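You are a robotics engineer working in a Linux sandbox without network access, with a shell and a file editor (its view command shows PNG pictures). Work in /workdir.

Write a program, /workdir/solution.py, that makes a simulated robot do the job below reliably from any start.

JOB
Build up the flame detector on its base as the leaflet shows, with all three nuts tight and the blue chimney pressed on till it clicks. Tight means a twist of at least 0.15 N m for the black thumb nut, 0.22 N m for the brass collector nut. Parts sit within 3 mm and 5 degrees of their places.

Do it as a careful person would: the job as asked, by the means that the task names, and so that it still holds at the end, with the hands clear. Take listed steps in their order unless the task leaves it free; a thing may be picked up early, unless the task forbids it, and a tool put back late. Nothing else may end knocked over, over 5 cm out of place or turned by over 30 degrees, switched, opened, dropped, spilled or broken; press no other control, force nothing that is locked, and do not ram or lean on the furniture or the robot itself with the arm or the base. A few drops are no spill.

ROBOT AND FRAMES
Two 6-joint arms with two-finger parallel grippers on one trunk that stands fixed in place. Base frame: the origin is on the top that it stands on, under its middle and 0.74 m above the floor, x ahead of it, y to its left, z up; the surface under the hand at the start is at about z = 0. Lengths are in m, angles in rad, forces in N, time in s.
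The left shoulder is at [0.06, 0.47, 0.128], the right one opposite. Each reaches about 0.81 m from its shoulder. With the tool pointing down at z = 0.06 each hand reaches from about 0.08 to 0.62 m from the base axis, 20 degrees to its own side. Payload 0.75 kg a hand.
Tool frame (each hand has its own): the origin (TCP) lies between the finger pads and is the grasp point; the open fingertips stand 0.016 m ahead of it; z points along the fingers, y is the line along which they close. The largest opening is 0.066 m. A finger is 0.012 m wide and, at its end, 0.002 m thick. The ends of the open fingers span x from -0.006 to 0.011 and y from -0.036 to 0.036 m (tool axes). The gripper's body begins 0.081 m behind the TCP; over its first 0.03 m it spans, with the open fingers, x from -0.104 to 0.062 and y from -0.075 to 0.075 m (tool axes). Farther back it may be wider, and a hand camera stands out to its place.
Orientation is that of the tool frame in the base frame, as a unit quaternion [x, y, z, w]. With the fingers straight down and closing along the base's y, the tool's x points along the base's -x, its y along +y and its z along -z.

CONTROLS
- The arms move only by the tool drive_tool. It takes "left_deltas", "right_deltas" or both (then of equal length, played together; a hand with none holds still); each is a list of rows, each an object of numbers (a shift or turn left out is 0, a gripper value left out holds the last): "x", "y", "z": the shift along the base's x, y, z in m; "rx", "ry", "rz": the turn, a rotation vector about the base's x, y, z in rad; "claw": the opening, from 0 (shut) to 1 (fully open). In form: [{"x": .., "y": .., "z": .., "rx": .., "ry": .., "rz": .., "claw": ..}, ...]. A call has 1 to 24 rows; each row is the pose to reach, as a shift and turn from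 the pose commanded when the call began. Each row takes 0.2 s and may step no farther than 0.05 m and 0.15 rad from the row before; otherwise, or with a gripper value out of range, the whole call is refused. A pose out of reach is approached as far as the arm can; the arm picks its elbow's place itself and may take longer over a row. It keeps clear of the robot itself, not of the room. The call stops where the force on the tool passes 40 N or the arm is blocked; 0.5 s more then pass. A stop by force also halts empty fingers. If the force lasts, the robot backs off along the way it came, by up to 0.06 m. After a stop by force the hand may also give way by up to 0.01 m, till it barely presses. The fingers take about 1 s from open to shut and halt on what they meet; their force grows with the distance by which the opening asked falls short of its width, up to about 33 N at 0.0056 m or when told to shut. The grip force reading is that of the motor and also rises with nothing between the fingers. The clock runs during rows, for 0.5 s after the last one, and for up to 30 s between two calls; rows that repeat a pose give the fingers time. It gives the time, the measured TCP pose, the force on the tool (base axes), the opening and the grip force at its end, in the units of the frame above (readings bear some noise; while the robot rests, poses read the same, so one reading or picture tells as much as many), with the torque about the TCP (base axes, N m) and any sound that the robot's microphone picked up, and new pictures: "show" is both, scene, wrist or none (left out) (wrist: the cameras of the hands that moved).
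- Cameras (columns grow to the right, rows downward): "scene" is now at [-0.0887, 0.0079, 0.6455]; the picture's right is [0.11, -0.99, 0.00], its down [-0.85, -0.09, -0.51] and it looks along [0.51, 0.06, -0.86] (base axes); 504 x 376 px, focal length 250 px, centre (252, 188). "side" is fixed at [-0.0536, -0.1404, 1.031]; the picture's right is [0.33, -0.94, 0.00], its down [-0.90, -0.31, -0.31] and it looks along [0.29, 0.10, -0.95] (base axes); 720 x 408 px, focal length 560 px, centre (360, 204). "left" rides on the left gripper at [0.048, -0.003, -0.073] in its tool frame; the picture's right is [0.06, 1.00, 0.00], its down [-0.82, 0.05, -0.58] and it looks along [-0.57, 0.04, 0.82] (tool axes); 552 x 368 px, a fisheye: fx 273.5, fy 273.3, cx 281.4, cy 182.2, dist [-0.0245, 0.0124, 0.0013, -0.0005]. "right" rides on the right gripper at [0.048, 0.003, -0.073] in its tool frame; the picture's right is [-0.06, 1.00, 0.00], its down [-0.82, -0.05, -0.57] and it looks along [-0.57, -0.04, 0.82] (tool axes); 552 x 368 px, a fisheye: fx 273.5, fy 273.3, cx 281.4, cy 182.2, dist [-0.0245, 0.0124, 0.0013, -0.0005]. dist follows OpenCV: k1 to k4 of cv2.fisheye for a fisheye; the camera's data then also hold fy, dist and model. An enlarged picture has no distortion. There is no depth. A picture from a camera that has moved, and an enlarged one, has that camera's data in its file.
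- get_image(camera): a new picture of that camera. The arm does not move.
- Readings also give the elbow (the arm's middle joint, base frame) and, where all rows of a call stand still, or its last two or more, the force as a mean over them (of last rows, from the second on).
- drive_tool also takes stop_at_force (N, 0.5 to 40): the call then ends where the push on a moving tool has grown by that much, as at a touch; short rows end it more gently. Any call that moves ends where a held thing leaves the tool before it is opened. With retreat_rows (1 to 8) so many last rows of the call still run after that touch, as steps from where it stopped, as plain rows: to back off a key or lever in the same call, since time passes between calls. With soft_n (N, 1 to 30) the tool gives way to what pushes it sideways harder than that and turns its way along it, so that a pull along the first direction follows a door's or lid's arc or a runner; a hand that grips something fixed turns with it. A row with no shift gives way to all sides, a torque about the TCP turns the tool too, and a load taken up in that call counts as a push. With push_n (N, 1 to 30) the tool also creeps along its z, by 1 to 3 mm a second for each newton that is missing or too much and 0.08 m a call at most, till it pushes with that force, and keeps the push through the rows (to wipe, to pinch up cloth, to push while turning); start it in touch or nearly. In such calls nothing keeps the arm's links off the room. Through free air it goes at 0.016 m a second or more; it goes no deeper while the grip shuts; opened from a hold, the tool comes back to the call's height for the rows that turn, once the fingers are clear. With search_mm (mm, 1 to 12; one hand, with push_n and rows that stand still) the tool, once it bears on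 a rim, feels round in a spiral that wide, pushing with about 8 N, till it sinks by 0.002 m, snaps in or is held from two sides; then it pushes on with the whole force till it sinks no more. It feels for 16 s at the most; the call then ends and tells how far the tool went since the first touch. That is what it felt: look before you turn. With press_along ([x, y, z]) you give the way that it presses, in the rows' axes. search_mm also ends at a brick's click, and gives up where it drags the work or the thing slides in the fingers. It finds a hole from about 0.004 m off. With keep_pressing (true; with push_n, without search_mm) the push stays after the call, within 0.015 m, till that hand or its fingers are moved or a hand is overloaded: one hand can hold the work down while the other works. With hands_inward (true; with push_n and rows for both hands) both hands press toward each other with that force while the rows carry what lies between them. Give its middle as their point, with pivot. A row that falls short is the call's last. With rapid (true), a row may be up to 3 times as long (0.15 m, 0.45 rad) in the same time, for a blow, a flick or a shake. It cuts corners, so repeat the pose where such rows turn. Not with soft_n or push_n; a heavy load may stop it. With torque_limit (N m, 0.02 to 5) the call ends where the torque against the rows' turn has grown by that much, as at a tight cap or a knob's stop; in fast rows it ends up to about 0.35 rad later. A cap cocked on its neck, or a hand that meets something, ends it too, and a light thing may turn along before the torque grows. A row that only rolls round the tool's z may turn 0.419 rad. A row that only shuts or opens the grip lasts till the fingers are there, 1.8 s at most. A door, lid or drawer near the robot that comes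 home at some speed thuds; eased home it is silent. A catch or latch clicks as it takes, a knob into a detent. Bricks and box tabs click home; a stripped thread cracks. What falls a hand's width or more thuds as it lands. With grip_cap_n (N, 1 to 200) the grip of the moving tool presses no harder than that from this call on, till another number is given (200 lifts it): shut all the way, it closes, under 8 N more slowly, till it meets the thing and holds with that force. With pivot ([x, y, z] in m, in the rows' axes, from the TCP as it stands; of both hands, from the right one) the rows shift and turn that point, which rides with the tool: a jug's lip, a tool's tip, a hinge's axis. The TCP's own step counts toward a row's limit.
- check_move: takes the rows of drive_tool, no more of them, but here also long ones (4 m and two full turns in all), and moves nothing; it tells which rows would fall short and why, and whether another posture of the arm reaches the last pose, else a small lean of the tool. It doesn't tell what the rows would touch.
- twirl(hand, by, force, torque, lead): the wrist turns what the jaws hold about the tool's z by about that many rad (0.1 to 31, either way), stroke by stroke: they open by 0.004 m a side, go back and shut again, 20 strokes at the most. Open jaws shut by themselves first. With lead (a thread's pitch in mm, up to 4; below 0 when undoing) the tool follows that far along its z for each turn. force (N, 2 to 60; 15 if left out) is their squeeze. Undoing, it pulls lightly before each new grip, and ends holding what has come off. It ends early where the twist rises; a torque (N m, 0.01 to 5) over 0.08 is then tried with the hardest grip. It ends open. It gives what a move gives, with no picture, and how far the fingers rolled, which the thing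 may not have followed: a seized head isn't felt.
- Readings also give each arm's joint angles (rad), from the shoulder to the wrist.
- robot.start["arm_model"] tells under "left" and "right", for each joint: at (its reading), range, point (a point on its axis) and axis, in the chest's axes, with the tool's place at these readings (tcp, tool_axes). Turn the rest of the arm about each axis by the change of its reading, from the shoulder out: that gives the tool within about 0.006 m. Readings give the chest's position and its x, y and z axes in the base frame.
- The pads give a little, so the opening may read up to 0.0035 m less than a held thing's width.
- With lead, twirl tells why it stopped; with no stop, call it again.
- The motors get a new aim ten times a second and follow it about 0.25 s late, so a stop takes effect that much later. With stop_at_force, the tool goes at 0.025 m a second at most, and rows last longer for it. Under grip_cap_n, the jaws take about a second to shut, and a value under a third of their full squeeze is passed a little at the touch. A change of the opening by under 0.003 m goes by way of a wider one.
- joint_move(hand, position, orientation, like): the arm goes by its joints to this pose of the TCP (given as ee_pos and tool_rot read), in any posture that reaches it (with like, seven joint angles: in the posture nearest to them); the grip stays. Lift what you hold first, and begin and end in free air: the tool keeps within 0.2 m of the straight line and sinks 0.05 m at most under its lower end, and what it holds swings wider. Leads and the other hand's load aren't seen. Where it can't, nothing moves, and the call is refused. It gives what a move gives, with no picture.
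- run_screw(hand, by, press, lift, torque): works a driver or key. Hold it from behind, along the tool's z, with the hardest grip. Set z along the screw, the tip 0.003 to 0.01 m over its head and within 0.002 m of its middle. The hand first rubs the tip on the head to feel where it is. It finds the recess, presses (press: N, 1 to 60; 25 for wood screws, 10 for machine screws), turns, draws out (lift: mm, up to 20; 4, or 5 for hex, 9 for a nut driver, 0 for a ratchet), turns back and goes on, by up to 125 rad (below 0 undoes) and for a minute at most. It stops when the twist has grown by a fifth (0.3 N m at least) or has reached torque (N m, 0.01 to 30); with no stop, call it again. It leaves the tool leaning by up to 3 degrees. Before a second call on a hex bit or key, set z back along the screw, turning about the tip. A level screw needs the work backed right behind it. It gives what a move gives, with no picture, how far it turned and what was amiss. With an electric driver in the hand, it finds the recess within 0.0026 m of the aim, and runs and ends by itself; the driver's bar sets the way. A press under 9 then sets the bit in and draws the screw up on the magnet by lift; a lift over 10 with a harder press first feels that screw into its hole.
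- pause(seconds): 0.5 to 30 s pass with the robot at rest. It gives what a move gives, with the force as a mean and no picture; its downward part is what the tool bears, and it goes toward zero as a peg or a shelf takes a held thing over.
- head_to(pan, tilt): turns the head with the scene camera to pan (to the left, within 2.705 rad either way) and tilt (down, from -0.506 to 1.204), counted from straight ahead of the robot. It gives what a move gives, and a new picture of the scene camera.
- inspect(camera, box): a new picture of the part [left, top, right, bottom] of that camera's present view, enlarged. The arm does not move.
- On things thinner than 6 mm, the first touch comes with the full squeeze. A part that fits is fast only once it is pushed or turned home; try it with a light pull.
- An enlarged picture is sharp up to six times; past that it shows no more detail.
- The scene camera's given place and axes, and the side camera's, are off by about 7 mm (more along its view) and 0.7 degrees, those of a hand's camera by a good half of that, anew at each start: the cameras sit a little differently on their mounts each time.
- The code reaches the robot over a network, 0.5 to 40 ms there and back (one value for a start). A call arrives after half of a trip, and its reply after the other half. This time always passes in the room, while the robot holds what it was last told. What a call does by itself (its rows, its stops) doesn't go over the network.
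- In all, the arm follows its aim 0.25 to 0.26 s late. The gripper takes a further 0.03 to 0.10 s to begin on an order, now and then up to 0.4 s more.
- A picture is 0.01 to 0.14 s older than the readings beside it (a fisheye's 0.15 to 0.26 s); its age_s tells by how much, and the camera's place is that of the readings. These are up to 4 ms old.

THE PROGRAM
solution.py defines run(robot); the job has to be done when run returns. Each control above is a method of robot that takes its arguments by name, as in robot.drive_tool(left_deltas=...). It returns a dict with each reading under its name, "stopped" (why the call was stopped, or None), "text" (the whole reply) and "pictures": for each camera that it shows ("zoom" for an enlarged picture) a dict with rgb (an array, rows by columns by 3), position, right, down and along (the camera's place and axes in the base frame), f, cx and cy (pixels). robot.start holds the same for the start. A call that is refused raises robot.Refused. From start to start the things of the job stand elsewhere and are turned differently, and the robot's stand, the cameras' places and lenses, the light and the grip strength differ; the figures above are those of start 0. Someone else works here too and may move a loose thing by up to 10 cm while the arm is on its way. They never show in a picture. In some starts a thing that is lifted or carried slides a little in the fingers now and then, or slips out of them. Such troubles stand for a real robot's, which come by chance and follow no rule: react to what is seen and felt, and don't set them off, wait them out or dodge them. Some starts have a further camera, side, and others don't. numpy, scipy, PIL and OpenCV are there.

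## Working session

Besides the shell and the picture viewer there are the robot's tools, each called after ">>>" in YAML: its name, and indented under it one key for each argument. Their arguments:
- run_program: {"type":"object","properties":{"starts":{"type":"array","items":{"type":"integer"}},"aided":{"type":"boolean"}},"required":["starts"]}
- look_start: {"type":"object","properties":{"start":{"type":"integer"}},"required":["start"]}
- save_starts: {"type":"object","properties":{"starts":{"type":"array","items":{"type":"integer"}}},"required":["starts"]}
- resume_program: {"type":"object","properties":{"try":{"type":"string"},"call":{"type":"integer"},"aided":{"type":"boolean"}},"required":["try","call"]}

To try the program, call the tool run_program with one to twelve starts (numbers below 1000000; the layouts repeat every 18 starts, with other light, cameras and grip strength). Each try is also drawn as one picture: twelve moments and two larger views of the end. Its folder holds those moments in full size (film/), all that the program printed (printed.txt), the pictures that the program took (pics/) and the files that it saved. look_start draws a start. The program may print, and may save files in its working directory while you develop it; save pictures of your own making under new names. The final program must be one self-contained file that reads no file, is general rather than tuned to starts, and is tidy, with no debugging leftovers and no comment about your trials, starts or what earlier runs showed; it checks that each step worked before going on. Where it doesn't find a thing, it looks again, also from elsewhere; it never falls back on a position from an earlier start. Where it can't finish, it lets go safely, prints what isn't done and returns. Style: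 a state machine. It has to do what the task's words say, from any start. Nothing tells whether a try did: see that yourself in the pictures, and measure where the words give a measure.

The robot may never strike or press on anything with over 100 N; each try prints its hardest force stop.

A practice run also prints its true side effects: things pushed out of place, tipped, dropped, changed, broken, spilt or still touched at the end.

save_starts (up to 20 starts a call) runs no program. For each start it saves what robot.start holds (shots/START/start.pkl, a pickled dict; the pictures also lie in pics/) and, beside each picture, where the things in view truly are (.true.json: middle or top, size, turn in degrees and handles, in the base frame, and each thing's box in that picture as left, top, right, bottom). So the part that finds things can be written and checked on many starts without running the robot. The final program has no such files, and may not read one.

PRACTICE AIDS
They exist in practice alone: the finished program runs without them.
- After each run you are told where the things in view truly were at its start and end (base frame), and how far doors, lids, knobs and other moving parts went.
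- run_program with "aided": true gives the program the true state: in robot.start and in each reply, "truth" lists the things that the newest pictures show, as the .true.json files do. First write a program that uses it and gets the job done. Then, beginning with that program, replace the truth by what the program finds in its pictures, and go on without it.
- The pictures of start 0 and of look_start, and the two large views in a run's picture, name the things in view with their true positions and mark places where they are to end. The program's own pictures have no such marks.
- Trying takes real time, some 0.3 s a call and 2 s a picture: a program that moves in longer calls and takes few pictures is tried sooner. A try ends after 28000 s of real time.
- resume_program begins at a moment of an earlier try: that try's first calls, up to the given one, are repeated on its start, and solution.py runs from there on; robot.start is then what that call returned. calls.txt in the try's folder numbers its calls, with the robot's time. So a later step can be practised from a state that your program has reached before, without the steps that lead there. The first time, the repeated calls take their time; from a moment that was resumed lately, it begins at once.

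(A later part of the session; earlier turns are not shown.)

```bash
cd /workdir; wc -l src/*.py; cat src/a_geometry.py
```

```text
   305 src/a_geometry.py
   161 src/b_parts.py
   295 src/c_vision.py
   258 src/d_arm.py
   348 src/e_plan.py
   234 src/f_scene.py
   724 src/g_job.py
  2325 total
"""Builds up the flame detector on its base, in the order of the leaflet.

The head's camera finds the base and the loose parts by fitting models of them to the edges in its pictures. For each
step one hand takes the part, while both hands' cameras guide it to its place and then check how it sits. Nuts are
turned down stroke by stroke until their twist is felt; the collector tube is centred before its nut clamps it. The
chimney is pressed until it clicks. The state machine is the class Job, at the end.
"""

import re
from contextlib import suppress
from copy import copy
from functools import lru_cache
from itertools import chain

import cv2
import numpy as np
from scipy.linalg import block_diag
from scipy.ndimage import median_filter
from scipy.optimize import least_squares
from scipy.spatial import ConvexHull, KDTree
from scipy.spatial.transform import Rotation

MM = 0.001
DEG = np.pi / 180
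X, Y, Z = np.eye(3)


# ---------------------------------------------------------------------------
# Poses (4 x 4 matrices)
# ---------------------------------------------------------------------------

def unit(v):
    return np.asarray(v, float) / (np.linalg.norm(v) + 1e-12)


def rot(vector):
    return Rotation.from_rotvec(np.array(vector, float)).as_matrix()


def rotvec(R):
    return Rotation.from_matrix(R).as_rotvec()


def pose(p=(0, 0, 0), R=np.eye(3)):
    T = np.eye(4)
    T[:3, :3], T[:3, 3] = R, p
    return T


def inv(T):
    return pose(-T[:3, :3].T @ T[:3, 3], T[:3, :3].T)


def apply(T, points):
    return np.asarray(points, float) @ T[:3, :3].T + T[:3, 3]


def shifted(T, shift):
    return pose(T[:3, 3] + shift, T[:3, :3])


def nudged(T, step):
    """T shifted by step[:3] and turned about its own origin by step[3:]."""
    return pose(T[:3, 3] + step[:3], rot(step[3:]) @ T[:3, :3])


def gap(T, goal):
    """The step that takes T to goal."""
    return np.r_[goal[:3, 3] - T[:3, 3], rotvec(goal[:3, :3] @ T[:3, :3].T)]


def angle(a, b):
    return np.arctan2(np.linalg.norm(np.cross(a, b)), np.dot(a, b))


def swing(a, b):
    """The shortest rotation that turns direction a into direction b."""
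    axis = np.cross(unit(a), unit(b))
    if np.linalg.norm(axis) < 1e-6:
        axis = np.cross(a, [0.6, 0.8, 0.01])
    return rot(unit(axis) * angle(a, b))


def wrap(a):
    return (a + np.pi) % (2 * np.pi) - np.pi


def heading(v):
    return np.arctan2(v[1], v[0])


def level(direction):
    return np.array([np.cos(direction), np.sin(direction), 0.0])


def about_z(a):
    return np.array([[np.cos(a), -np.sin(a), 0], [np.sin(a), np.cos(a), 0], [0, 0, 1]])


def about_y(a):
    return np.array([[np.cos(a), 0, np.sin(a)], [0, 1, 0], [-np.sin(a), 0, np.cos(a)]])


def all_round(count):
    return np.arange(count) * 2 * np.pi / count


def grid(*axes):
    return np.stack(np.meshgrid(*axes), -1).reshape(-1, len(axes)).astype(float)


def length(v):
    return float(np.linalg.norm(v))


def levelled(T, z):
    return pose([T[0, 3], T[1, 3], z], about_z(heading(T[:3, 0])))


# ---------------------------------------------------------------------------
# Solids: each gives the edges that an eye would see, what it hides and how far points are from it
# ---------------------------------------------------------------------------

def segment(a, b, spacing):
    count = max(1, int(np.linalg.norm(b - a) / spacing))
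    along = (np.arange(count)[:, None] + 0.5) / count
    return a + along * (b - a), np.tile(unit(b - a), (count, 1))


def circle(centre, radius, spacing):
    count = max(8, int(2 * np.pi * radius / spacing))
    a = (np.arange(count) + 0.5) * 2 * np.pi / count
    c, s, o = np.cos(a), np.sin(a), np.zeros(count)
    return centre + radius * np.c_[c, s, o], np.c_[-s, c, o]


def joined(pieces):
    pieces = pieces or [(np.zeros((0, 3)), np.zeros((0, 3)))]
    return np.vstack([p for p, _ in pieces]), np.vstack([d for _, d in pieces])


class Turned:
    """A solid of revolution about z. The closed outline is given as (radius, z) in mm,
    anticlockwise; a third entry marks a corner that shows no edge."""

    def __init__(self, outline):
        self.outline = np.array([corner[:2] for corner in outline], float) * MM
        self.sharp = [len(corner) == 2 and corner[0] > 0 for corner in outline]
        radius, heights = self.outline[:, 0].max(), self.outline[:, 1]
        self.corners = grid([-radius, radius], [-radius, radius], [heights.min(), heights.max()])

    def edges(self, eye, spacing):
        pieces = [circle(z * Z, r, spacing) for (r, z), sharp in zip(self.outline, self.sharp) if sharp]
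        reach, towards = np.hypot(eye[0], eye[1]), heading(eye)
        for (r0, z0), (r1, z1) in zip(self.outline, np.roll(self.outline, -1, 0)):
            if z1 - z0 < 1.5 * MM or min(r0, r1) == 0:
                continue
            radius_at_eye = r0 + (r1 - r0) * (eye[2] - z0) / (z1 - z0)
            if abs(radius_at_eye) < reach:
                for side in (-1, 1):
                    out = level(towards + side * np.arccos(radius_at_eye / reach))
                    pieces.append(segment(r0 * out + z0 * Z, r1 * out + z1 * Z, spacing))
        return joined(pieces)

    def hides(self, points, eye):
        ray = eye - points
        ray /= np.linalg.norm(ray, axis=1)[:, None]
        ray[:, 2] += 1e-9
        (r0, z0), (r1, z1) = self.outline.T, np.roll(self.outline, -1, 0).T
        px, py, pz, dx, dy, dz = [v[:, None] for v in (*points.T, *ray.T)]
        flat, near = np.abs(z1 - z0) < 1e-7, 0.35 * MM
        t = (z0[flat] - pz) / dz
        r = np.hypot(px + t * dx, py + t * dy)
        hit = ((t > near) & (r > np.minimum(r0, r1)[flat]) & (r < np.maximum(r0, r1)[flat])).any(1)
        r0, z0, r1, z1 = r0[~flat], z0[~flat], r1[~flat], z1[~flat]
        slope = (r1 - r0) / (z1 - z0)
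        here = r0 + slope * (pz - z0)
        a = dx ** 2 + dy ** 2 - (slope * dz) ** 2 + 1e-12
        b = px * dx + py * dy - here * slope * dz
        disc = b ** 2 - a * (px ** 2 + py ** 2 - here ** 2)
        for side in (-1, 1):
            t = (-b + side * np.sqrt(np.maximum(disc, 0))) / a
            z = pz + t * dz
            hit |= ((disc > 1e-12) & (t > near) & (z > np.minimum(z0, z1)) & (z < np.maximum(z0, z1))).any(1)
        return hit

    def distance(self, points):
        (r0, z0), (r1, z1) = self.outline.T, np.roll(self.outline, -1, 0).T
        rising = z1 > z0
        out = np.hypot(points[:, :1], points[:, 1:2]) - np.maximum(r0, r1)[rising]
        beyond = np.maximum(z0[rising] - points[:, 2:], points[:, 2:] - z1[rising])
        return (np.hypot(out.clip(0), beyond.clip(0)) + np.maximum(out, beyond).clip(None, 0)).min(1)


class Convex:
    """A solid bounded by planes: normals . x <= limits."""

    def crossed(self, points, rays, shrink):
        speed = rays @ self.normals.T + 1e-15
        t = (self.limits - shrink - points @ self.normals.T) / speed
        return np.where(speed < 0, t, 0).max(1).clip(0) < np.where(speed > 0, t, 1).min(1).clip(None, 1)

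    def distance(self, points):
        return (points @ self.normals.T - self.limits).max(1)


class Prism(Convex):
    """A convex polygon (anticlockwise, mm) drawn out along z, with through holes (x, y, radius)."""

    def __init__(self, corners, bottom, top, holes=(), foot_shows=True):
        self.plan = np.array(corners, float) * MM
        self.bottom, self.top, self.foot_shows = bottom * MM, top * MM, foot_shows
        self.corners = np.array([(*corner, z) for corner in self.plan for z in (self.bottom, self.top)])
        self.holes = np.array(holes, float).reshape(-1, 3) * MM
        side = np.roll(self.plan, -1, 0) - self.plan
        out = np.c_[side[:, 1], -side[:, 0], np.zeros(len(side))] / np.linalg.norm(side, axis=1)[:, None]
        self.normals = np.vstack([out, Z, -Z])
        self.limits = np.r_[(out[:, :2] * self.plan).sum(1), self.top, -self.bottom]

    def edges(self, eye, spacing):
        pieces = []
        for a, b in zip(self.plan, np.roll(self.plan, -1, 0)):
            pieces.append(segment(np.r_[a, self.top], np.r_[b, self.top], spacing))
            if self.foot_shows or eye[2] < self.bottom:
                pieces.append(segment(np.r_[a, self.bottom], np.r_[b, self.bottom], spacing))
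            if self.top - self.bottom > 3 * MM:
                pieces.append(segment(np.r_[a, self.bottom], np.r_[a, self.top], spacing))
        face = self.top if eye[2] > self.top else self.bottom
        pieces += [circle(np.array([x, y, face]), r, spacing / 2) for x, y, r in self.holes]
        return joined(pieces)

    def hides(self, points, eye):
        ray = eye - points
        hit = self.crossed(points, ray, 0.05 * MM)
        ends = [points[:, :2] + ray[:, :2] * np.maximum((z - points[:, 2:]) / (ray[:, 2:] + 1e-12), 0)
                for z in (self.bottom, self.top)]
        for x, y, r in self.holes:
            hit &= np.maximum(*[np.hypot(e[:, 0] - x, e[:, 1] - y) for e in ends]) > r + 0.02 * MM
        return hit


class Hull(Convex):
    """The convex hull of corners (mm), with the edges between the given pairs of them."""

    def __init__(self, corners, pairs=()):
        self.corners, self.pairs = np.array(corners, float) * MM, pairs
        faces = ConvexHull(self.corners).equations
        self.normals, self.limits = faces[:, :3], -faces[:, 3]

    def edges(self, eye, spacing):
        return joined([segment(self.corners[a], self.corners[b], spacing) for a, b in self.pairs])

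    def hides(self, points, eye):
        return self.crossed(points, eye - points, 0.2 * MM)


def rectangle(x0, x1, y0, y1):
    return [(x0, y0), (x1, y0), (x1, y1), (x0, y1)]


def hexagon(radius):
    return [radius * level(k * np.pi / 3)[:2] for k in range(6)]


def cylinder(radius, bottom, top):
    return Turned([(0, bottom), (radius, bottom), (radius, top), (0, top)])


class Body:
    """Solids that move together, each with its pose in the body's frame."""

    def __init__(self, *members):
        self.members = [m if isinstance(m, tuple) else (m, np.eye(4)) for m in members]
        self.corners = np.vstack([apply(T, solid.corners) for solid, T in self.members])

    def edges(self, eye, spacing):
        pieces = []
        for solid, T in self.members:
            points, directions = solid.edges(apply(inv(T), eye), spacing)
            pieces.append((apply(T, points), directions @ T[:3, :3].T))
        return joined(pieces)

    def hides(self, points, eye):
        hit = np.zeros(len(points), bool)
        for solid, T in self.members:
            back = inv(T)
            hit |= solid.hides(apply(back, points), apply(back, eye))
        return hit

    def distance(self, points):
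        return np.min([solid.distance(apply(inv(T), points)) for solid, T in self.members], axis=0)


class Screen:
    """A solid that hides what lies behind it but whose own edges are not used."""

    def __init__(self, solid):
        self.hides, self.distance, self.corners = solid.hides, solid.distance, solid.corners

    def edges(self, eye, spacing):
        return joined([])


def at(x=0.0, y=0.0, z=0.0, R=np.eye(3)):
    return pose(np.array([x, y, z]) * MM, R)
```

```bash
cd /workdir; sed -n 1,520p src/g_job.py
```

```text
# ---------------------------------------------------------------------------
# The job as a state machine: each state is a method that gives the next one
# ---------------------------------------------------------------------------

SETBACKS_A_STEP = 14
TRIES_A_GRASP = 4
BASE_CORNERS = grid([-0.04, 0.04], [-0.07, 0.07], [0.03])
SEARCH_PLACES = np.vstack([grid([0.13, 0.33], [-0.11, 0.11, -0.31, 0.31], [0]), grid([0.02], [-0.2, 0.2], [0])])
ABOUT_THERE = Belief(4 * MM, 1.5 * DEG)
JUST_THERE = Belief(1.2 * MM, 1.5 * DEG)
GUIDING_FORCE = 8
CLICK_FORCE = 30
PAD_FRICTION = 0.55
SLIPPING_TWIST = 0.27
SURE_SURPLUS = 0.24
PITCH = 1 * MM
LOOSE = 2.2 * MM
IN_LINE = 0.2 * MM


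def gentle_grip(kind):
    """The squeeze with which the fingers slip on a nut before they turn the base along."""
    return SLIPPING_TWIST / (PAD_FRICTION * kind.width)


class Job:
    def __init__(self, robot):
        self.robot, self.sounds = robot, []
        self.arms = [Arm(robot, side, self.sounds) for side in ("left", "right")]
        self.arm, self.other = self.arms
        self.world = World(self.arms)
        self.planner = Planner(self.world, self.arms)
        self.scene = Scene(robot, self.world)
        self.base = None            # the base as the working arm last saw it
        self.thing = None           # the part in work
        self.held = None            # its pose in the tool, while it is held
        self.tries = 0              # how often it has been brought over its place with this grasp
        self.surplus = 0.0          # the sum of the twists felt on it beyond what is asked
        self.fast = False           # whether it has been tightened
        self.in_line = False        # whether the tube has been centred in the brass nut
        self.presses = 0            # how often the chimney has been pressed on
        self.calibrated, self.base_from_head = False, None
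        self.setbacks = [0] * (len(STEPS) + 1)

    @property
    def step(self):
        return STEPS[len(self.world.fitted)]

    @property
    def clicked(self):
        """Whether the last thing heard of the chimney was its click, and not the pop with which it comes loose."""
        return self.sounds[-1:] not in ([], ["pop"])

    @property
    def blocked(self):
        """Whether the step has to wait for the tube to be centred."""
        return self.step.clicks and not self.in_line

    def run(self):
        state = self.survey
        while state is not None:
            try:
                state = state()
            except (Setback, self.robot.Refused, ValueError) as trouble:
                print(f"Step {min(len(self.world.fitted) + 1, len(STEPS))}: {trouble}.")
                if state in (self.give_up, self.finish):
                    return
                state = self.again(self.recover)

    def again(self, state):
        """Counts a setback. Gives the state that is to make up for it, unless there have been too many."""
        self.setbacks[len(self.world.fitted)] += 1
        return state if self.setbacks[len(self.world.fitted)] <= SETBACKS_A_STEP else self.give_up

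    # ----- States

    def survey(self):
        """The head's camera looks over the table; if it does not find the base, the hands' cameras look for it."""
        world, scene = self.world, self.scene
        self.park()
        scene.photograph()
        base = self.base_from_head = scene.find_base(scene.view)
        for arm in self.arms:
            if base is None:
                self.go(arm, pose([0.22, 0.2 * arm.shoulder[1], 0.24], DOWN))
                base = scene.find_base(arm.look(grid([0.08, 0.38], [-0.15, 0.15], [0]), 0), [arm.hand()])
                self.park()
        if base is None:
            raise Setback("the base is not to be seen")
        if not self.calibrated or length(gap(base, world.base)[:3]) > 8 * MM or abs(gap(base, world.base)[5]) > 4 * DEG:
            world.base = base
        scene.study(PLAIN_FIRST if self.calibrated else ())
        return self.calibrate if not self.calibrated else self.choose if self.held is None else self.carry

    def calibrate(self):
        """Each hand camera sees the base from several sides, which gives the offsets of the joints."""
        sightings, rough = [], self.world.base
        for arm in self.arms:
            found_fingers = False
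            for turn, lean, distance in ((0, 0.4, 0.11), (0.9, 0.1, 0.08), (0, 0, 0.08), (-0.9, 0.1, 0.08)):
                self.go_and_look([arm], apply(self.world.base, 0.04 * Z), distance, turn, lean, 45 * MM)
                found_fingers = found_fingers or arm.find_fingers()
                view, T = arm.look(apply(self.world.base, BASE_CORNERS), 0.012), self.world.base
                guesses = [U @ pose(R=about_z(a)) for U in nearer_and_farther(view, T) for a in (-0.06, 0, 0.06)]
                found = locate(view, BASE, guesses, 0.035, Belief(0.02, 0.1), [arm.hand()], keep=4)
                if found.support > 0.45:
                    sightings.append((arm, arm.q, inv(found.T) @ arm.tool))
                    self.solve_offsets(sightings, rough)
            if sum(seen[0] is arm for seen in sightings) < 2:
                raise Setback(f"the {arm.side} hand's camera does not find the base")
        self.scene.correct(np.eye(4) if self.base_from_head is None else self.world.base @ inv(self.base_from_head))
        self.scene.study(PLAIN_FIRST)
        self.calibrated = True
        return self.choose

    def choose(self):
        """Chooses a part for the step and has a hand camera find just how it lies."""
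        if self.blocked:
            return self.loosen
        plans = [(*self.planner.plan(self.step, thing), thing)
                 for thing in self.world.loose if thing.kind is self.step.kind]
        if not plans:
            return self.search
        _, grasp, self.thing = min(plans, key=lambda plan: plan[0])
        distance = 0.04 + min(self.thing.kind.radius, 0.035)
        for turn in (0.0, 1.2):
            self.go_and_look([grasp.arm] if grasp else self.arms, self.thing.middle, distance, turn)
            if self.examine(rough=True):
                return self.pick
        raise self.doubt()

    def search(self):
        """The hands' cameras look for the step's part: in its place, all over the table, and caught on the assembly."""
        kind, world = self.step.kind, self.world
        self.go_and_look(self.arms, apply(world.base @ self.step.seat, kind.middle), 0.07, 0.0, watched=True)
        if self.observe_placed() is not None:
            return self.check
        middle = apply(world.base, 0.05 * Z)
        looks = [(place, self.arms, False) for place in SEARCH_PLACES] + [(middle, [arm], True) for arm in self.arms]
        for point, arms, caught in looks:
            if self.planner.viewpoint(arms, point, 0.1)[1] is not None:
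                self.go_and_look(arms, point, 0.1, 0.0)
                view, hand = self.arm.look(point + grid([-0.11, 0.11], [-0.11, 0.11], [0]), 0), self.arm.hand()
                if caught:
                    view = view.placed(world.base @ inv(self.find_assembly(view, [hand], [world.base], [0]).T) @ view.T)
                self.scene.find_parts(view, [kind], [hand], caught)
            if any(thing.kind is kind for thing in world.loose):
                return self.choose
        print(f"No {kind.name} is to be seen.")
        self.scene.doubted = []
        return self.again(self.survey)

    def pick(self):
        thing, kind = self.thing, self.thing.kind
        grasp = self.reach_for(thing)
        arm, goal = grasp.arm, grasp.tool(thing.T)
        self.planner.failures.append((arm, goal, 3))
        arm.settle(grasp.tool(thing.T, grasp.rise), 0.9 * MM, 4)
        to_ground = apply(goal, FINGERTIP * Z)[2] - self.world.ground(apply(goal, [0, grasp.opening / 2, 0]))
        for _ in range(2):
            to_go = gap(arm.tool, goal)[:3] @ -grasp.up
            if to_go > 2 * MM:
                arm.push(-grasp.up * (to_go + (4 * MM if to_ground < 2 * MM else 0)), 7)
        if gap(arm.tool, goal)[:3] @ -grasp.up > 4 * MM:
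            raise Setback(f"the fingers met something on their way to the {kind.name}")
        held = squeezed(kind, inv(arm.tool) @ thing.T)
        arm.grip(0)
        if not self.holding():
            raise Setback(f"the fingers missed the {kind.name}")
        self.held, self.tries, self.fast = held, 0, False
        self.scene.doubted, self.planner.failures = [], []
        self.world.loose.remove(thing)
        self.lift()
        return self.carry

    def carry(self):
        """Sees how the part sits in the fingers."""
        arm, kind = self.arm, self.thing.kind
        T = arm.tool @ self.held
        found = self.find_held(arm.look(apply(T, kind.points), 7 * MM), T)
        if found.support > SEEN:
            self.held = inv(arm.tool) @ found.T
        return self.hover

    def hover(self):
        """Brings the part over its place, if it can be fitted as it is held."""
        arm, step, held = self.arm, self.step, self.held
        seating = self.planner.seating(arm, step, held)[1]
        self.tries += 1
        if seating is None or self.tries > TRIES_A_GRASP or self.blocked:
            return self.set_down
        self.employ(arm, seating[:3, 3], watched=True)
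        self.base = self.world.base
        self.go(arm, fitting(step.kind, self.target(step.clear + 14 * MM), held, seating))
        self.observe_held()
        return self.insert if angle(held[:3, 2], self.held[:3, 2]) < 5 * DEG else self.hover

    def insert(self):
        """Lines the part up with its mate, lowers it and lets it go if it has entered."""
        arm, step, kind = self.arm, self.step, self.step.kind

        def line_up(within, tries):
            goal = fitting(kind, self.target(step.entry + 3.5 * MM), self.held, arm.tool)
            arm.settle(goal, within, tries, step.clear - step.entry, self.held[:3, 3])
        line_up(1.5 * MM, 4)
        held = self.held
        self.observe_held()
        if angle(held[:3, 2], self.held[:3, 2]) > 5 * DEG:
            self.lift()
            return self.hover
        line_up(0.55 * MM, 8)
        self.sounds.clear()
        for _ in range(3):
            before = self.seated(arm.tool @ self.held)[2, 3]
            stopped = arm.push(-self.base[:3, 2] * (before - step.let_go + 1.5 * MM), GUIDING_FORCE)["stopped"]
            after = self.seated(arm.tool @ self.held)[2, 3]
            if not stopped or after < step.let_go + 1.5 * MM or before - after < 1.5 * MM:
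                break
        if step.clicks and self.clicked:
            return self.press
        self.observe_held()
        T = self.seated(arm.tool @ self.held)
        depth, aside = step.entry - T[2, 3], self.aside(T)
        if not (depth > 2.5 * MM and aside < 2.2 * MM or depth > 0 and aside < 1.1 * MM):
            self.lift()
            return self.hover
        if step.clicks:
            return self.press
        self.let_go(arm.tool @ self.held)
        return self.check

    def set_down(self):
        """Puts the held part on a free place of the table, to take it up afresh."""
        arm, thing = self.arm, self.thing
        goal = self.planner.resting(arm, self.step, thing, self.held, self.planner.spots(thing), {})[1]
        self.lay(self.planner.parting(arm, thing, self.held) if goal is None else goal)
        return self.again(self.choose)

    def check(self):
        """Sees how the part sits on the assembly."""
        step, kind, world = self.step, self.step.kind, self.world
        place, found = apply(world.base @ step.seat, kind.middle), None
        self.employ(self.arm, place, watched=True)
        if length((self.arm.tool[:3, 3] - place)[:2]) < 0.04:
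            found = self.observe_placed()
        if found is None:
            self.go_and_look([self.arm], place, 0.07, 0.8, watched=True)
            found = self.observe_placed()
        if found is None:
            print(f"The {kind.name} is not in its place.")
            self.fast = False
            return self.again(self.survey)
        T, to_fasten = self.seated(found), step.twist or step.clicks and not self.blocked
        high, tilt, centred = T[2, 3] - step.seat[2, 3], angle(T[:3, 2], Z), self.aside(T) < 2.5 * MM
        fast = self.clicked if step.clicks else self.fast or not step.twist
        if centred and high < 1.8 * MM and tilt < 3.8 * DEG and fast:
            world.fitted.append(Thing(kind, self.in_place(T)))
            print(f"Step {len(world.fitted)} is done: the {kind.name} is in its place.")
            self.fast = False
            return self.choose if len(world.fitted) < len(STEPS) else self.finish
        self.thing, self.fast = Thing(kind, found, caught=True), False
        if to_fasten and centred and tilt < 10 * DEG and T[2, 3] < step.entry:
            return self.again(self.screw if step.twist else self.press)
        print(f"The {kind.name} does not sit right.")
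        world.loose.append(self.thing)
        return self.again(self.pick)

    def screw(self):
        """Turns a nut down stroke by stroke with a gentle grip, and tightens it once it bears: the twist then rises,
        or the fingers begin to roll off the nut. The nut that clamps the tube is left loose till that is centred."""
        step, kind = self.step, self.step.kind
        lowest, height, span = self.straddle()
        arm, wide = self.arm, kind.width + 7 * MM
        pieces, lead, rolled = int(np.ceil(span / 1.25)), PITCH * span / (2 * np.pi), span
        idle, self.surplus = np.mean([arm.roll([(wide, span / 2)]) for _ in range(2)]), 0.0
        to_centre, way = step.clamps and not self.in_line, step.let_go - step.seat[2, 3]
        way = min(way, (self.seated(self.thing.T) - step.seat)[2, 3]) - LOOSE if to_centre else way + 3 * PITCH
        for _ in range(int(way / lead)):
            height = max(lowest[2], height - lead)
            above = arm.tool[2, 3] - height
            sink = 0.4 * np.clip(above - np.clip(above, -1.5 * MM, 1.5 * MM), -3 * MM, 3 * MM)
            strokes, rolled = [(wide, -rolled), (0, span / pieces - rolled)], 0.0
            for _ in range(pieces):
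                twist = arm.roll(strokes, gentle_grip(kind), sink) - idle
                strokes, sink, rolled = [(0, span / pieces)], 0.0, rolled + span / pieces
                if twist > 0.5 * step.twist or self.off_centre(lowest) > 5 * MM or not self.holding():
                    arm.roll([(wide, -rolled), (0, -rolled)])
                    rolled = self.tighten(min(span, 1.2), idle, lowest)
                    break
            if self.fast:
                break
        self.let_go(self.thing.T)
        return self.centre if to_centre and not self.fast else self.check

    def centre(self):
        """Nudges the tube to the middle of the brass nut, along two lines in turn. The chimney, which goes over the
        tube, stays clicked on the nut only if the two are in line."""
        arm, T, span = self.planner.turning(self.step)
        before = np.inf
        for turn in (0, min(span, np.pi / 2)) * 4:
            self.look_down(arm, shifted(T, 0.035 * Z) @ pose(R=about_z(turn)))
            off = self.observe_tube()
            if max(abs(off), abs(before)) < IN_LINE:
                break
            before = self.nudge(np.sign(off)) if abs(off) > IN_LINE else off
        self.in_line = True
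        return self.screw

    def loosen(self):
        """Undoes the brass nut so that the tube can be centred. A short stroke with the hardest grip frees it."""
        nut = self.world.fitted.pop()
        self.thing = Thing(nut.kind, self.world.base @ nut.T, caught=True)
        span, wide = min(self.straddle()[2], 1.2), nut.kind.width + 7 * MM
        self.arm.roll([(wide, 0.45), (0, 0)])
        for _ in range(int(2 * np.pi * LOOSE / PITCH / span)):
            if self.arm.roll([(wide, span), (0, 0)], gentle_grip(nut.kind)) < -self.step.twist:
                raise Setback(f"the {nut.kind.name} does not come loose")
        self.let_go(self.thing.T)
        return self.centre

    def press(self):
        """Presses the part down until it clicks, or with twice the force that a click takes. If it fails to stay
        clicked twice over, the tube is not in line."""
        if self.held is None:
            self.straddle()
            self.arm.grip(0)
        else:
            self.thing.T = self.arm.tool @ self.held
        arm = self.arm
        for _ in range(8):
            if self.clicked or arm.force[2] > CLICK_FORCE:
                break
            arm.push(-5 * MM * Z, CLICK_FORCE)
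        arm.drive([np.r_[0.3 * MM * max(0.0, arm.force[2]) * Z, 0, 0, 0]] * 2)
        self.let_go(self.thing.T)
        self.presses += 1
        self.in_line = self.clicked or self.presses % 2 == 1
        return self.check

    def recover(self):
        """Gets the hand clear. Now and then it also makes sure that the part before is still in its place."""
        arm, world = self.arm, self.world
        if self.held is not None and self.holding():
            self.lift()
            return self.survey
        self.held = None
        arm.grip(arm.opening + 8 * MM)
        arm.rise(0.04)
        if world.fitted and self.setbacks[len(world.fitted)] % 5 == 0:
            world.fitted.pop()
            self.fast = True
            return self.check
        near_seat = self.calibrated and length((world.base @ self.step.seat - arm.tool)[:2, 3]) < 0.03
        return self.check if near_seat else self.survey

    def finish(self):
        self.park()
        if not self.clicked:
            self.world.fitted.pop()
            return self.again(self.check)
        print("The flame detector is built up.")
        return None

    def give_up(self):
        print("Not done:", ", ".join(step.kind.name for step in STEPS[len(self.world.fitted):]))
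        if self.held is not None and self.holding():
            self.lift()
            self.lay(self.planner.parting(self.arm, self.thing, self.held))
        else:
            self.held = None
            self.arm.grip(self.arm.opening + 8 * MM)
            self.arm.rise(0.05)
        self.park()

    # ----- Moving

    def go(self, arm, goal, opening=None):
        """Takes a hand over to the goal, or a little above it; a hand that holds a part keeps its grip."""
        goal, laden = shifted(goal, arm.droop(goal) * Z), arm is self.arm and self.held is not None
        load = apply(self.held, self.thing.kind.points) if laden else np.zeros((0, 3))
        near = length(gap(arm.tool, goal)[:2]) < 0.015 and length(gap(arm.tool, goal)[3:]) < 0.2
        via = () if near else self.planner.route(arm, goal, opening or arm.opening, load)
        arm.approach(goal, via, opening=None if laden else opening)

    def go_and_look(self, arms, point, distance, turn, lean=0.0, opening=FULL_OPENING, watched=False):
        found = self.planner.viewpoint(arms, point, distance, turn, lean)[1]
        if found is None:
            raise Setback("no hand can get a view of that place")
        self.employ(found[0], point, watched)
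        self.go(*found, opening)

    def allowed_grasp(self, thing):
        """The best grasp that does not bring the hand too near the robot's own body."""
        for _ in range(12):
            grasp = self.planner.plan(self.step, thing)[1]
            if grasp is None:
                break
            arm, above = grasp.arm, grasp.tool(thing.T, grasp.rise)
            self.employ(arm, thing.middle, watched=False)
            if arm.may_pass([*self.planner.route(arm, above, grasp.opening), above, grasp.tool(thing.T, -2 * MM)]):
                return grasp
            self.planner.failures.append((arm, grasp.tool(thing.T), np.inf))
        raise Setback(f"no hand can get at the {thing.kind.name}")

    def reach_for(self, thing):
        """Brings an open hand over the part and has it look again, until the part lies as planned. Gives the grasp."""
        for _ in range(3):
            grasp, planned = self.allowed_grasp(thing), thing.T
            self.go(grasp.arm, grasp.tool(thing.T, grasp.rise + 10 * MM), grasp.opening)
            if self.examine(rough=False):
                if length(gap(planned, thing.T)[:3]) < 11 * MM and length(gap(planned, thing.T)[3:]) < 12 * DEG:
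                    return grasp
            elif not self.examine(rough=True):
                break
        raise self.doubt()

    def doubt(self):
        """The setback of a part that is not where it was seen; the next survey will pass over that place."""
        self.scene.doubted.append(self.thing)
        return Setback(f"the {self.thing.kind.name} is not where it was seen")

    def withdraw(self, arm, goal):
        if length(gap(arm.tool, goal)[:3]) > 0.03:
            self.go(arm, goal, FULL_OPENING)

    def parking(self, arm):
        return pose([0.25, np.sign(arm.shoulder[1]) * 0.45, 0.22], DOWN)

    def park(self):
        for arm in self.arms:
            self.withdraw(arm, self.parking(arm))

    def employ(self, arm, point, watched):
        """Makes this the working arm. The other watches the assembly from its own side, or keeps out of the way."""
        if arm is not self.arm:
            self.arm, self.other = arm, self.arm
        base, there = self.world.base[:3, 3], self.other.tool[:3, 3]
        towards = self.other.outward(base)
        post = pose([*(base - 0.28 * level(towards))[:2], 0.16], about_z(towards) @ about_y(-0.4) @ DOWN)
        if watched:
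            self.withdraw(self.other, post)
        elif length((there - point)[:2]) < 0.27 or length((there - base)[:2]) < 0.25:
            self.withdraw(self.other, post if length((post[:3, 3] - point)[:2]) > 0.27 else self.parking(self.other))

    def holding(self):
        return self.arm.squeeze > 4 and abs(self.arm.opening + 1.5 * MM - self.thing.kind.width) < 3.5 * MM

    def lift(self):
        """Lifts the held part off the table, or clear of the assembly."""
        points = apply(self.arm.tool @ self.held, self.thing.kind.points)
        at_assembly = BASE.distance(apply(inv(self.world.base), points * [1, 1, 0] + 0.01 * Z)).min() < 0
        clear = self.step.clear + BASE_FEET + 12 * MM - points[:, 2].min()
        self.arm.rise(max(0.01, clear) if at_assembly else 0.025)

    def lay(self, goal):
        """Lowers the held part onto the table with the tool at this pose, and lets it go."""
        arm, thing = self.arm, self.thing
        self.employ(arm, goal[:3, 3], watched=False)
        self.go(arm, shifted(goal, 15 * MM * Z))
        for _ in range(2):
            if arm.tool[2, 3] > goal[2, 3] + 2 * MM:
                arm.push(-Z * (arm.tool[2, 3] - goal[2, 3] + 4 * MM), 5)
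        thing.T, thing.caught = arm.tool @ self.held, False
        self.world.loose.append(thing)
        self.let_go(thing.T)

    def let_go(self, T):
        """Opens the fingers and lifts them clear of the part at this pose."""
        arm, kind = self.arm, self.thing.kind
        self.held = None
        arm.grip(kind.width + 8 * MM)
        grasp = Grasp(arm, Thing(kind, T), inv(arm.tool) @ T, arm.opening)
        arm.rise(grasp.rise + 14 * MM, grasp.up)
        arm.approach(shifted(arm.tool, 10 * MM * Z), opening=FULL_OPENING)

    def look_down(self, arm, T):
        """Takes an open hand to this pose on the base, to find the part that has been set on the assembly."""
        self.employ(arm, self.world.base[:3, 3], watched=True)
        self.go(arm, self.world.base @ T, self.step.kind.width + 9 * MM)
        found = self.observe_placed()
        if found is None:
            raise Setback(f"the {self.step.kind.name} is no longer on the assembly")
        self.thing.T = found

    def straddle(self):
        """Brings open fingers down round the part that has been set on the assembly, from straight above.
        Gives the hand's place for the part on its seat, its height for the part as it is now, and the angle through
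        which it can roll."""
        step, kind = self.step, self.step.kind
        arm, T, span = self.planner.turning(step)
        rise = self.thing.points[:, 2].max() - apply(self.world.base @ T, FINGERTIP * Z)[2] + 4 * MM
        self.look_down(arm, shifted(T, (rise + 10 * MM) * Z))
        offset = apply(self.seated(self.thing.T), kind.waist) - apply(step.seat, kind.waist)
        lowest = self.base @ shifted(T, offset * [1, 1, 0])
        arm.pin_command()
        self.go(arm, shifted(lowest, rise * Z))
        arm.settle(shifted(lowest, rise * Z), 0.6 * MM, 6)
        height = lowest[2, 3] + max(0.0, offset[2] - 2 * MM)
        if arm.push(-Z * (arm.tool[2, 3] - height - 2 * MM), 8)["stopped"] or arm.tool[2, 3] > height + 6 * MM:
            raise Setback(f"the fingers do not get down round the {kind.name}")
        return lowest[:3, 3], height, span

    def off_centre(self, place):
        return length((self.arm.tool[:3, 3] - place)[:2])

    def tighten(self, span, idle, place):
        """Turns on by small steps with the hardest grip until the twist is over what is asked time and again, by more
        than its noise can explain. Gives up on a nut that turns freely after all. Gives the angle rolled."""
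        asked, rolled, twists = self.step.twist, 0.0, [0.0]
        if not self.holding():
            raise Setback(f"the {self.thing.kind.name} is no longer between the fingers")
        while rolled < span - 0.1 and not self.fast and self.off_centre(place) < 6 * MM \
                and (len(twists) < 5 or max(twists[-3:]) > 0.4 * asked):
            turn = np.clip((asked + 0.1 - twists[-1]) / 2.5, 0.025, 0.1)
            twists.append(self.arm.roll([(0, turn)]) - idle)
            rolled += turn
            self.surplus += max(0.0, twists[-1] - asked)
            self.fast = self.surplus > SURE_SURPLUS
```

```bash
cd /workdir; sed -n 520,730p src/g_job.py
```

```text
            self.fast = self.surplus > SURE_SURPLUS
        return rolled

    def nudge(self, side):
        """With the hand still, the finger on this side pushes the tube's end back, a little farther each time, until
        the tube is left in the middle of the brass nut. Gives how far off it is then."""
        arm, top, wide = self.arm, 2 * BRASS_NUT.middle, BRASS_NUT.width + 9 * MM
        upright = swing(arm.tool[:3, 2], -self.base[:3, 2]) @ arm.tool[:3, :3]
        goal = pose(apply(self.thing.T, top), upright) @ inv(at(3, 2.5 * side, FINGERTIP / MM + 2.5))
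        arm.settle(shifted(goal, 6 * MM * Z), 0.7 * MM, 4)
        arm.push(-Z * (arm.tool[2, 3] - goal[2, 3]), GUIDING_FORCE)
        off = side * self.observe_tube()
        aim = off + 0.6 * MM
        while off > 0.6 * IN_LINE and aim > -1.6 * MM:
            aim -= 0.7 * off + 0.1 * MM
            arm.grip(TUBE.width + 2 * max(0.0, side * apply(inv(arm.tool) @ self.thing.T, top)[1] + aim))
            arm.grip(wide)
            off = side * self.observe_tube()
        arm.rise(0.015)
        return side * off

    # ----- Seeing

    def solve_offsets(self, sightings, rough):
        """Fits the joints' offsets of both arms, and the base's place, to the hands' sightings of the base."""
        def base_at(values):
            return pose(rough[:3, 3] + [*values[12:14], 0], about_z(values[14]) @ rough[:3, :3])

        def errors(values):
            offsets = dict(zip(self.arms, values[:12].reshape(2, 6)))
            misses = [gap(arm.forward(q + offsets[arm]), base_at(values) @ tool) / np.repeat([2 * MM, 0.6 * DEG], 3)
                      for arm, q, tool in sightings]
            return np.concatenate([*misses, values / np.repeat([3 * DEG, 9 * MM, 1.2 * DEG], [12, 2, 1])])
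        values = least_squares(errors, np.zeros(15), loss="soft_l1", f_scale=2).x
        self.arms[0].offsets, self.arms[1].offsets = values[:12].reshape(2, 6)
        self.world.base = base_at(values)

    def examine(self, rough):
        """The working hand's camera finds the loose part in work near where it is thought to be."""
        arm, thing, kind = self.arm, self.thing, self.thing.kind
        screens = [arm.hand(), (self.world.assembly(), self.world.base)]
        if rough:
            around = thing.points if kind.keyed else thing.middle + grid(*[[-0.5, 0.5]] * 3) * kind.radius
            view, belief = arm.look(around, 16 * MM), Belief(6 * MM, 10 * DEG, point=kind.middle)
            found = locate(view, kind.body, kind.spins(thing.T) + kind.ways_to_lie(thing.middle), 16 * MM, belief,
                           screens, 1, 10, lambda T: T if thing.caught else self.world.rested(kind, T, view.eye))
            for _ in range(2):
                guesses = [U for T in kind.rocked(found.T) for U in nearer_and_farther(view, T)]
                found = best([found, locate(view, kind.body, guesses, 8 * MM, belief, screens, 1, 6)])
        else:
            view = arm.look(thing.points, 6 * MM)
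            found = locate(view, kind.body, kind.spins(thing.T), 6 * MM,
                           Belief(2 * MM, [2 * DEG, 2 * DEG, 4 * DEG], point=kind.middle), screens, 2, 4)
        found.support *= in_sight(view, kind.body, found.T, screens) if rough else 1
        seen = shows(view, kind, found, arm.hand())
        if seen:
            thing.T = kind.upright(found.T)
        return seen

    def find_held(self, view, T):
        """The held part in the working hand's view; it may have slid or swung between the pads."""
        arm, kind = self.arm, self.thing.kind
        belief = self.held_belief()
        found = locate(view, kind.body, [T], 4 * MM, belief, [arm.hand()])
        if found.support < 0.45:
            waist = pose(apply(T, kind.waist), arm.tool[:3, :3])
            swung = [waist @ pose(R=about_y(a)) @ inv(waist) @ T for a in np.arange(-40, 41, 10) * DEG]
            guesses = [U for T in swung for U in nearer_and_farther(view, T, (0.96, 1, 1.04))]
            farther = locate(view, kind.body, guesses, 8 * MM, belief, [arm.hand()], 1, 8)
            found = farther if farther.support > found.support + 0.08 else found
        return found

    def held_belief(self):
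        return Belief(np.array([2, 0.6, 2]) * MM, np.array([1.5, 3, 2]) * DEG, self.arm.tool[:3, :3],
                      self.thing.kind.waist)

    def take_views(self, focus):
        """Each hand's pictures of the whole assembly and of the focus points, in the working arm's frame."""
        shots = [np.vstack([apply(self.world.base, BASE_CORNERS), focus])] + [focus] * (not self.step.kind.keyed)
        own = [self.arm.look(points, 6 * MM) for points in shots]
        watching = [self.other.look(points - self.other.link, 9 * MM) for points in shots]
        return own, [view.placed(shifted(view.T, self.other.link)) for view in watching]

    def find_assembly(self, view, screens, guesses, turns):
        """The assembly near one of these poses; failing that, farther off and turned by these angles (degrees)."""
        body = self.world.assembly()
        found = best([fit([view], body, T, ABOUT_THERE, screens) for T in guesses]
                     + [locate(view, body, guesses, 8 * MM, ABOUT_THERE, screens, 1)])
        if found.support < 0.45:
            guesses = [guesses[0] @ pose(R=about_z(turn * DEG)) for turn in turns]
            found = best([found, locate(view, body, guesses, 0.025, ABOUT_THERE, screens, 2)])
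        return found

    def align(self, own, watching, poses):
        """Finds the assembly, behind the step's part at these poses, in both hands' views. Where the part hides it
        from the hand's own camera, it is taken to stand as before. Gives the watching views with their camera moved
        so that the two agree."""
        screens = [self.arm.hand()] + [(self.step.kind.body, T) for T in poses]
        known, any_turn = self.world.base, range(-15, 16, 3)
        watched = self.find_assembly(watching[0], screens, [known], any_turn)
        if watched.support < SEEN:
            watching, mine = [], self.find_assembly(own[0], screens, [known], any_turn)
        else:
            guesses = [T for T in (watched.T, known) if length(gap(T, watched.T)[3:]) < 3.5 * DEG]
            mine = Fit(guesses[-1] if length(gap(known, watched.T)[:3]) < 15 * MM else watched.T, watched.support)
            if len(outline(own[0], self.world.assembly(), mine.T, screens)[0]) > 150:
                mine = self.find_assembly(own[0], screens, guesses, (0, -2, 2))
        if mine.support < SEEN or watching and length(gap(mine.T, watched.T)[3:]) > 6 * DEG:
            raise Setback("the hand's camera does not find the assembly")
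        self.base = mine.T
        if watching:
            self.other.link = np.clip(self.other.link + gap(watched.T, mine.T)[:3], -12 * MM, 12 * MM)
        return [view.placed(mine.T @ inv(watched.T) @ view.T) for view in watching]

    def refine(self, own, watching, T, belief, shifts=()):
        """Fits the assembly and the step's part in all views at once. The base is tried as it has just been found, as
        it stood before, and shifted in these ways; of like fits, the nearest to where it stood is taken."""
        bodies, known, fits = (self.world.assembly(), self.step.kind.body), self.world.base, []
        starts = [self.base] + [shifted(self.base, shift) for shift in shifts if length(shift) > MM]
        for base in starts + [known] * int(0 < distance(known, self.base) < 6 * MM):
            moved = [view.placed(base @ inv(self.base) @ view.T) for view in watching]
            fits.append(fit_pair(own, moved, bodies, [base, T, base], [JUST_THERE, belief, ABOUT_THERE],
                                 [self.arm.hand()], (10, 6, 4, 3, 2, 2)))
        base, part, _ = max(fits, key=lambda found: found[2].support - min(0.03, 4 * distance(known, found[0].T)))
        self.base, self.world.base = base.T, levelled(base.T, BASE_FEET)
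        return part

    def observe_held(self):
        """Both cameras see the held part over the assembly. A wide part hides much of it from the hand's own camera,
        so the watching camera also has a say in where the base is."""
        arm, step, kind = self.arm, self.step, self.step.kind
        if not self.holding():
            raise Setback("the part slipped out of the fingers")
        T, belief = arm.tool @ self.held, self.held_belief()
        own, watching = self.take_views(np.vstack([apply(T, kind.points), self.target(step.entry - 4 * MM)[:3, 3]]))
        found = self.find_held(own[-1], T)
        T = found.T if found.support > SEEN else T
        watching = self.align(own, watching, [T])
        screens = [arm.hand(), (self.world.assembly(), self.base)]
        if not kind.keyed:
            ray = unit(T[:3, 3] - own[0].eye)
            T = best(fit(own[-1:] + watching[-1:], kind.body, shifted(T, ray * along), belief, screens, (6, 4, 3, 2), T)
                     for along in np.array([0, -1.5, 1.5, -3, 3]) * MM).T
        shifts = [(T - U)[:3, 3] for view in watching[-1:] for _, U in slide(view, kind.body, T, 12 * MM, screens)]
        found = self.refine(own, watching, T, belief, shifts)
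        if found.support < LIKELY:
            raise Setback(f"the {kind.name} is not to be seen in the fingers")
        self.held = inv(arm.tool) @ found.T

    def observe_placed(self):
        """Both cameras look for the step's part at its seat or above it. Gives its pose, if it is there."""
        step, kind = self.step, self.step.kind
        ends = [self.world.base @ step.raised(z) for z in (step.seat[2, 3], min(step.entry, step.let_go + 6 * MM))]
        own, watching = self.take_views(np.vstack([apply(T, kind.points) for T in ends]))
        watching = self.align(own, watching, ends)
        close, screens = own[-1:] + watching[-1:], [self.arm.hand(), (self.world.assembly(), self.base)]
        belief = Belief(np.array([1.5, 1.5, 2]) * MM, np.array([3, 3, 5]) * DEG, point=kind.middle)
        guesses = [self.target(z) for z in np.arange(step.seat[2, 3], step.entry + 2 * MM, 3 * MM)]
        guesses = guesses if kind.keyed else [U for T in guesses for U in kind.spins(T)]
        hits = [(score + sum(hit[0] for view in watching[-1:] for hit in slide(view, kind.body, U, MM, screens)), U, T)
                for T in guesses for score, U in slide(own[-1], kind.body, T, 2.5 * MM, screens)]
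        hits.sort(key=lambda hit: -hit[0])
        found = best([Fit(guesses[0])] + [fit(close, kind.body, start, belief, screens, (16, 10, 6, 4, 3, 2), T)
                                          for _, U, T in hits[:3] for start in (U, T)])
        if found.support > LIKELY:
            found = self.refine(own, watching, found.T, belief)
        there = found.support > (SURE if kind.keyed else 1.2 * SEEN) and shows(own[-1], kind, found, self.arm.hand())
        return found.T if there else None

    def observe_tube(self):
        """How far the tube's end is from the middle of the brass nut, along the line on which the fingers close."""
        arm, T = self.arm, self.thing.T
        end = pose((self.step.clear - self.seated(T)[2, 3]) * Z)
        view = arm.look(apply(T, BRASS_NUT.points), 3 * MM)
        nut = locate(view, BRASS_NUT.body, [T], 2 * MM, Belief(MM, 0.4 * DEG), [arm.hand(), (TUBE_END, T @ end)], 1)
        tube = locate(view, TUBE_END, [nut.T @ end], 1.5 * MM, Belief(np.array([1, 1, 0.5]) * MM, 0.05 * DEG),
                      [arm.hand(), (BRASS_NUT.body, nut.T)])
        if min(nut.support, tube.support) < SEEN:
            raise Setback("the tube is not to be seen in the brass nut")
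        self.thing.T = nut.T
        return gap(nut.T @ end, tube.T)[:3] @ arm.tool[:3, 1]

    def target(self, z):
        """The pose of the step's part at this height over its mate."""
        step = self.step
        aside = self.world.fitted[step.mate].T[:3, 3] * [1, 1, 0] if step.mate is not None else 0
        return self.base @ shifted(step.raised(z), aside)

    def seated(self, T):
        return inv(self.base) @ T

    def aside(self, T):
        """How far a part, posed on the base, is from the line down to its seat; a wide part, at its farther end."""
        ends = grid([0], [-0.048, 0.048] if self.step.kind.keyed else [0], [0])
        return np.linalg.norm((apply(T, ends) - apply(self.seated(self.target(0)), ends))[:, :2], axis=1).max()

    def in_place(self, T):
        """The likeliest pose on the base of a fitted part that was seen at this one: the fits leave it little play."""
        seat = self.seated(self.target(self.step.seat[2, 3]))
        shift, turn = np.clip(0.6 * (T - seat)[:3, 3] * [1, 1, 0], -0.5 * MM, 0.5 * MM), heading(T[:3, 0])
        return pose(seat[:3, 3] + shift * (not self.step.twist), about_z(0.6 * turn if self.step.kind.keyed else turn))


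def run(robot):
    Job(robot).run()
```

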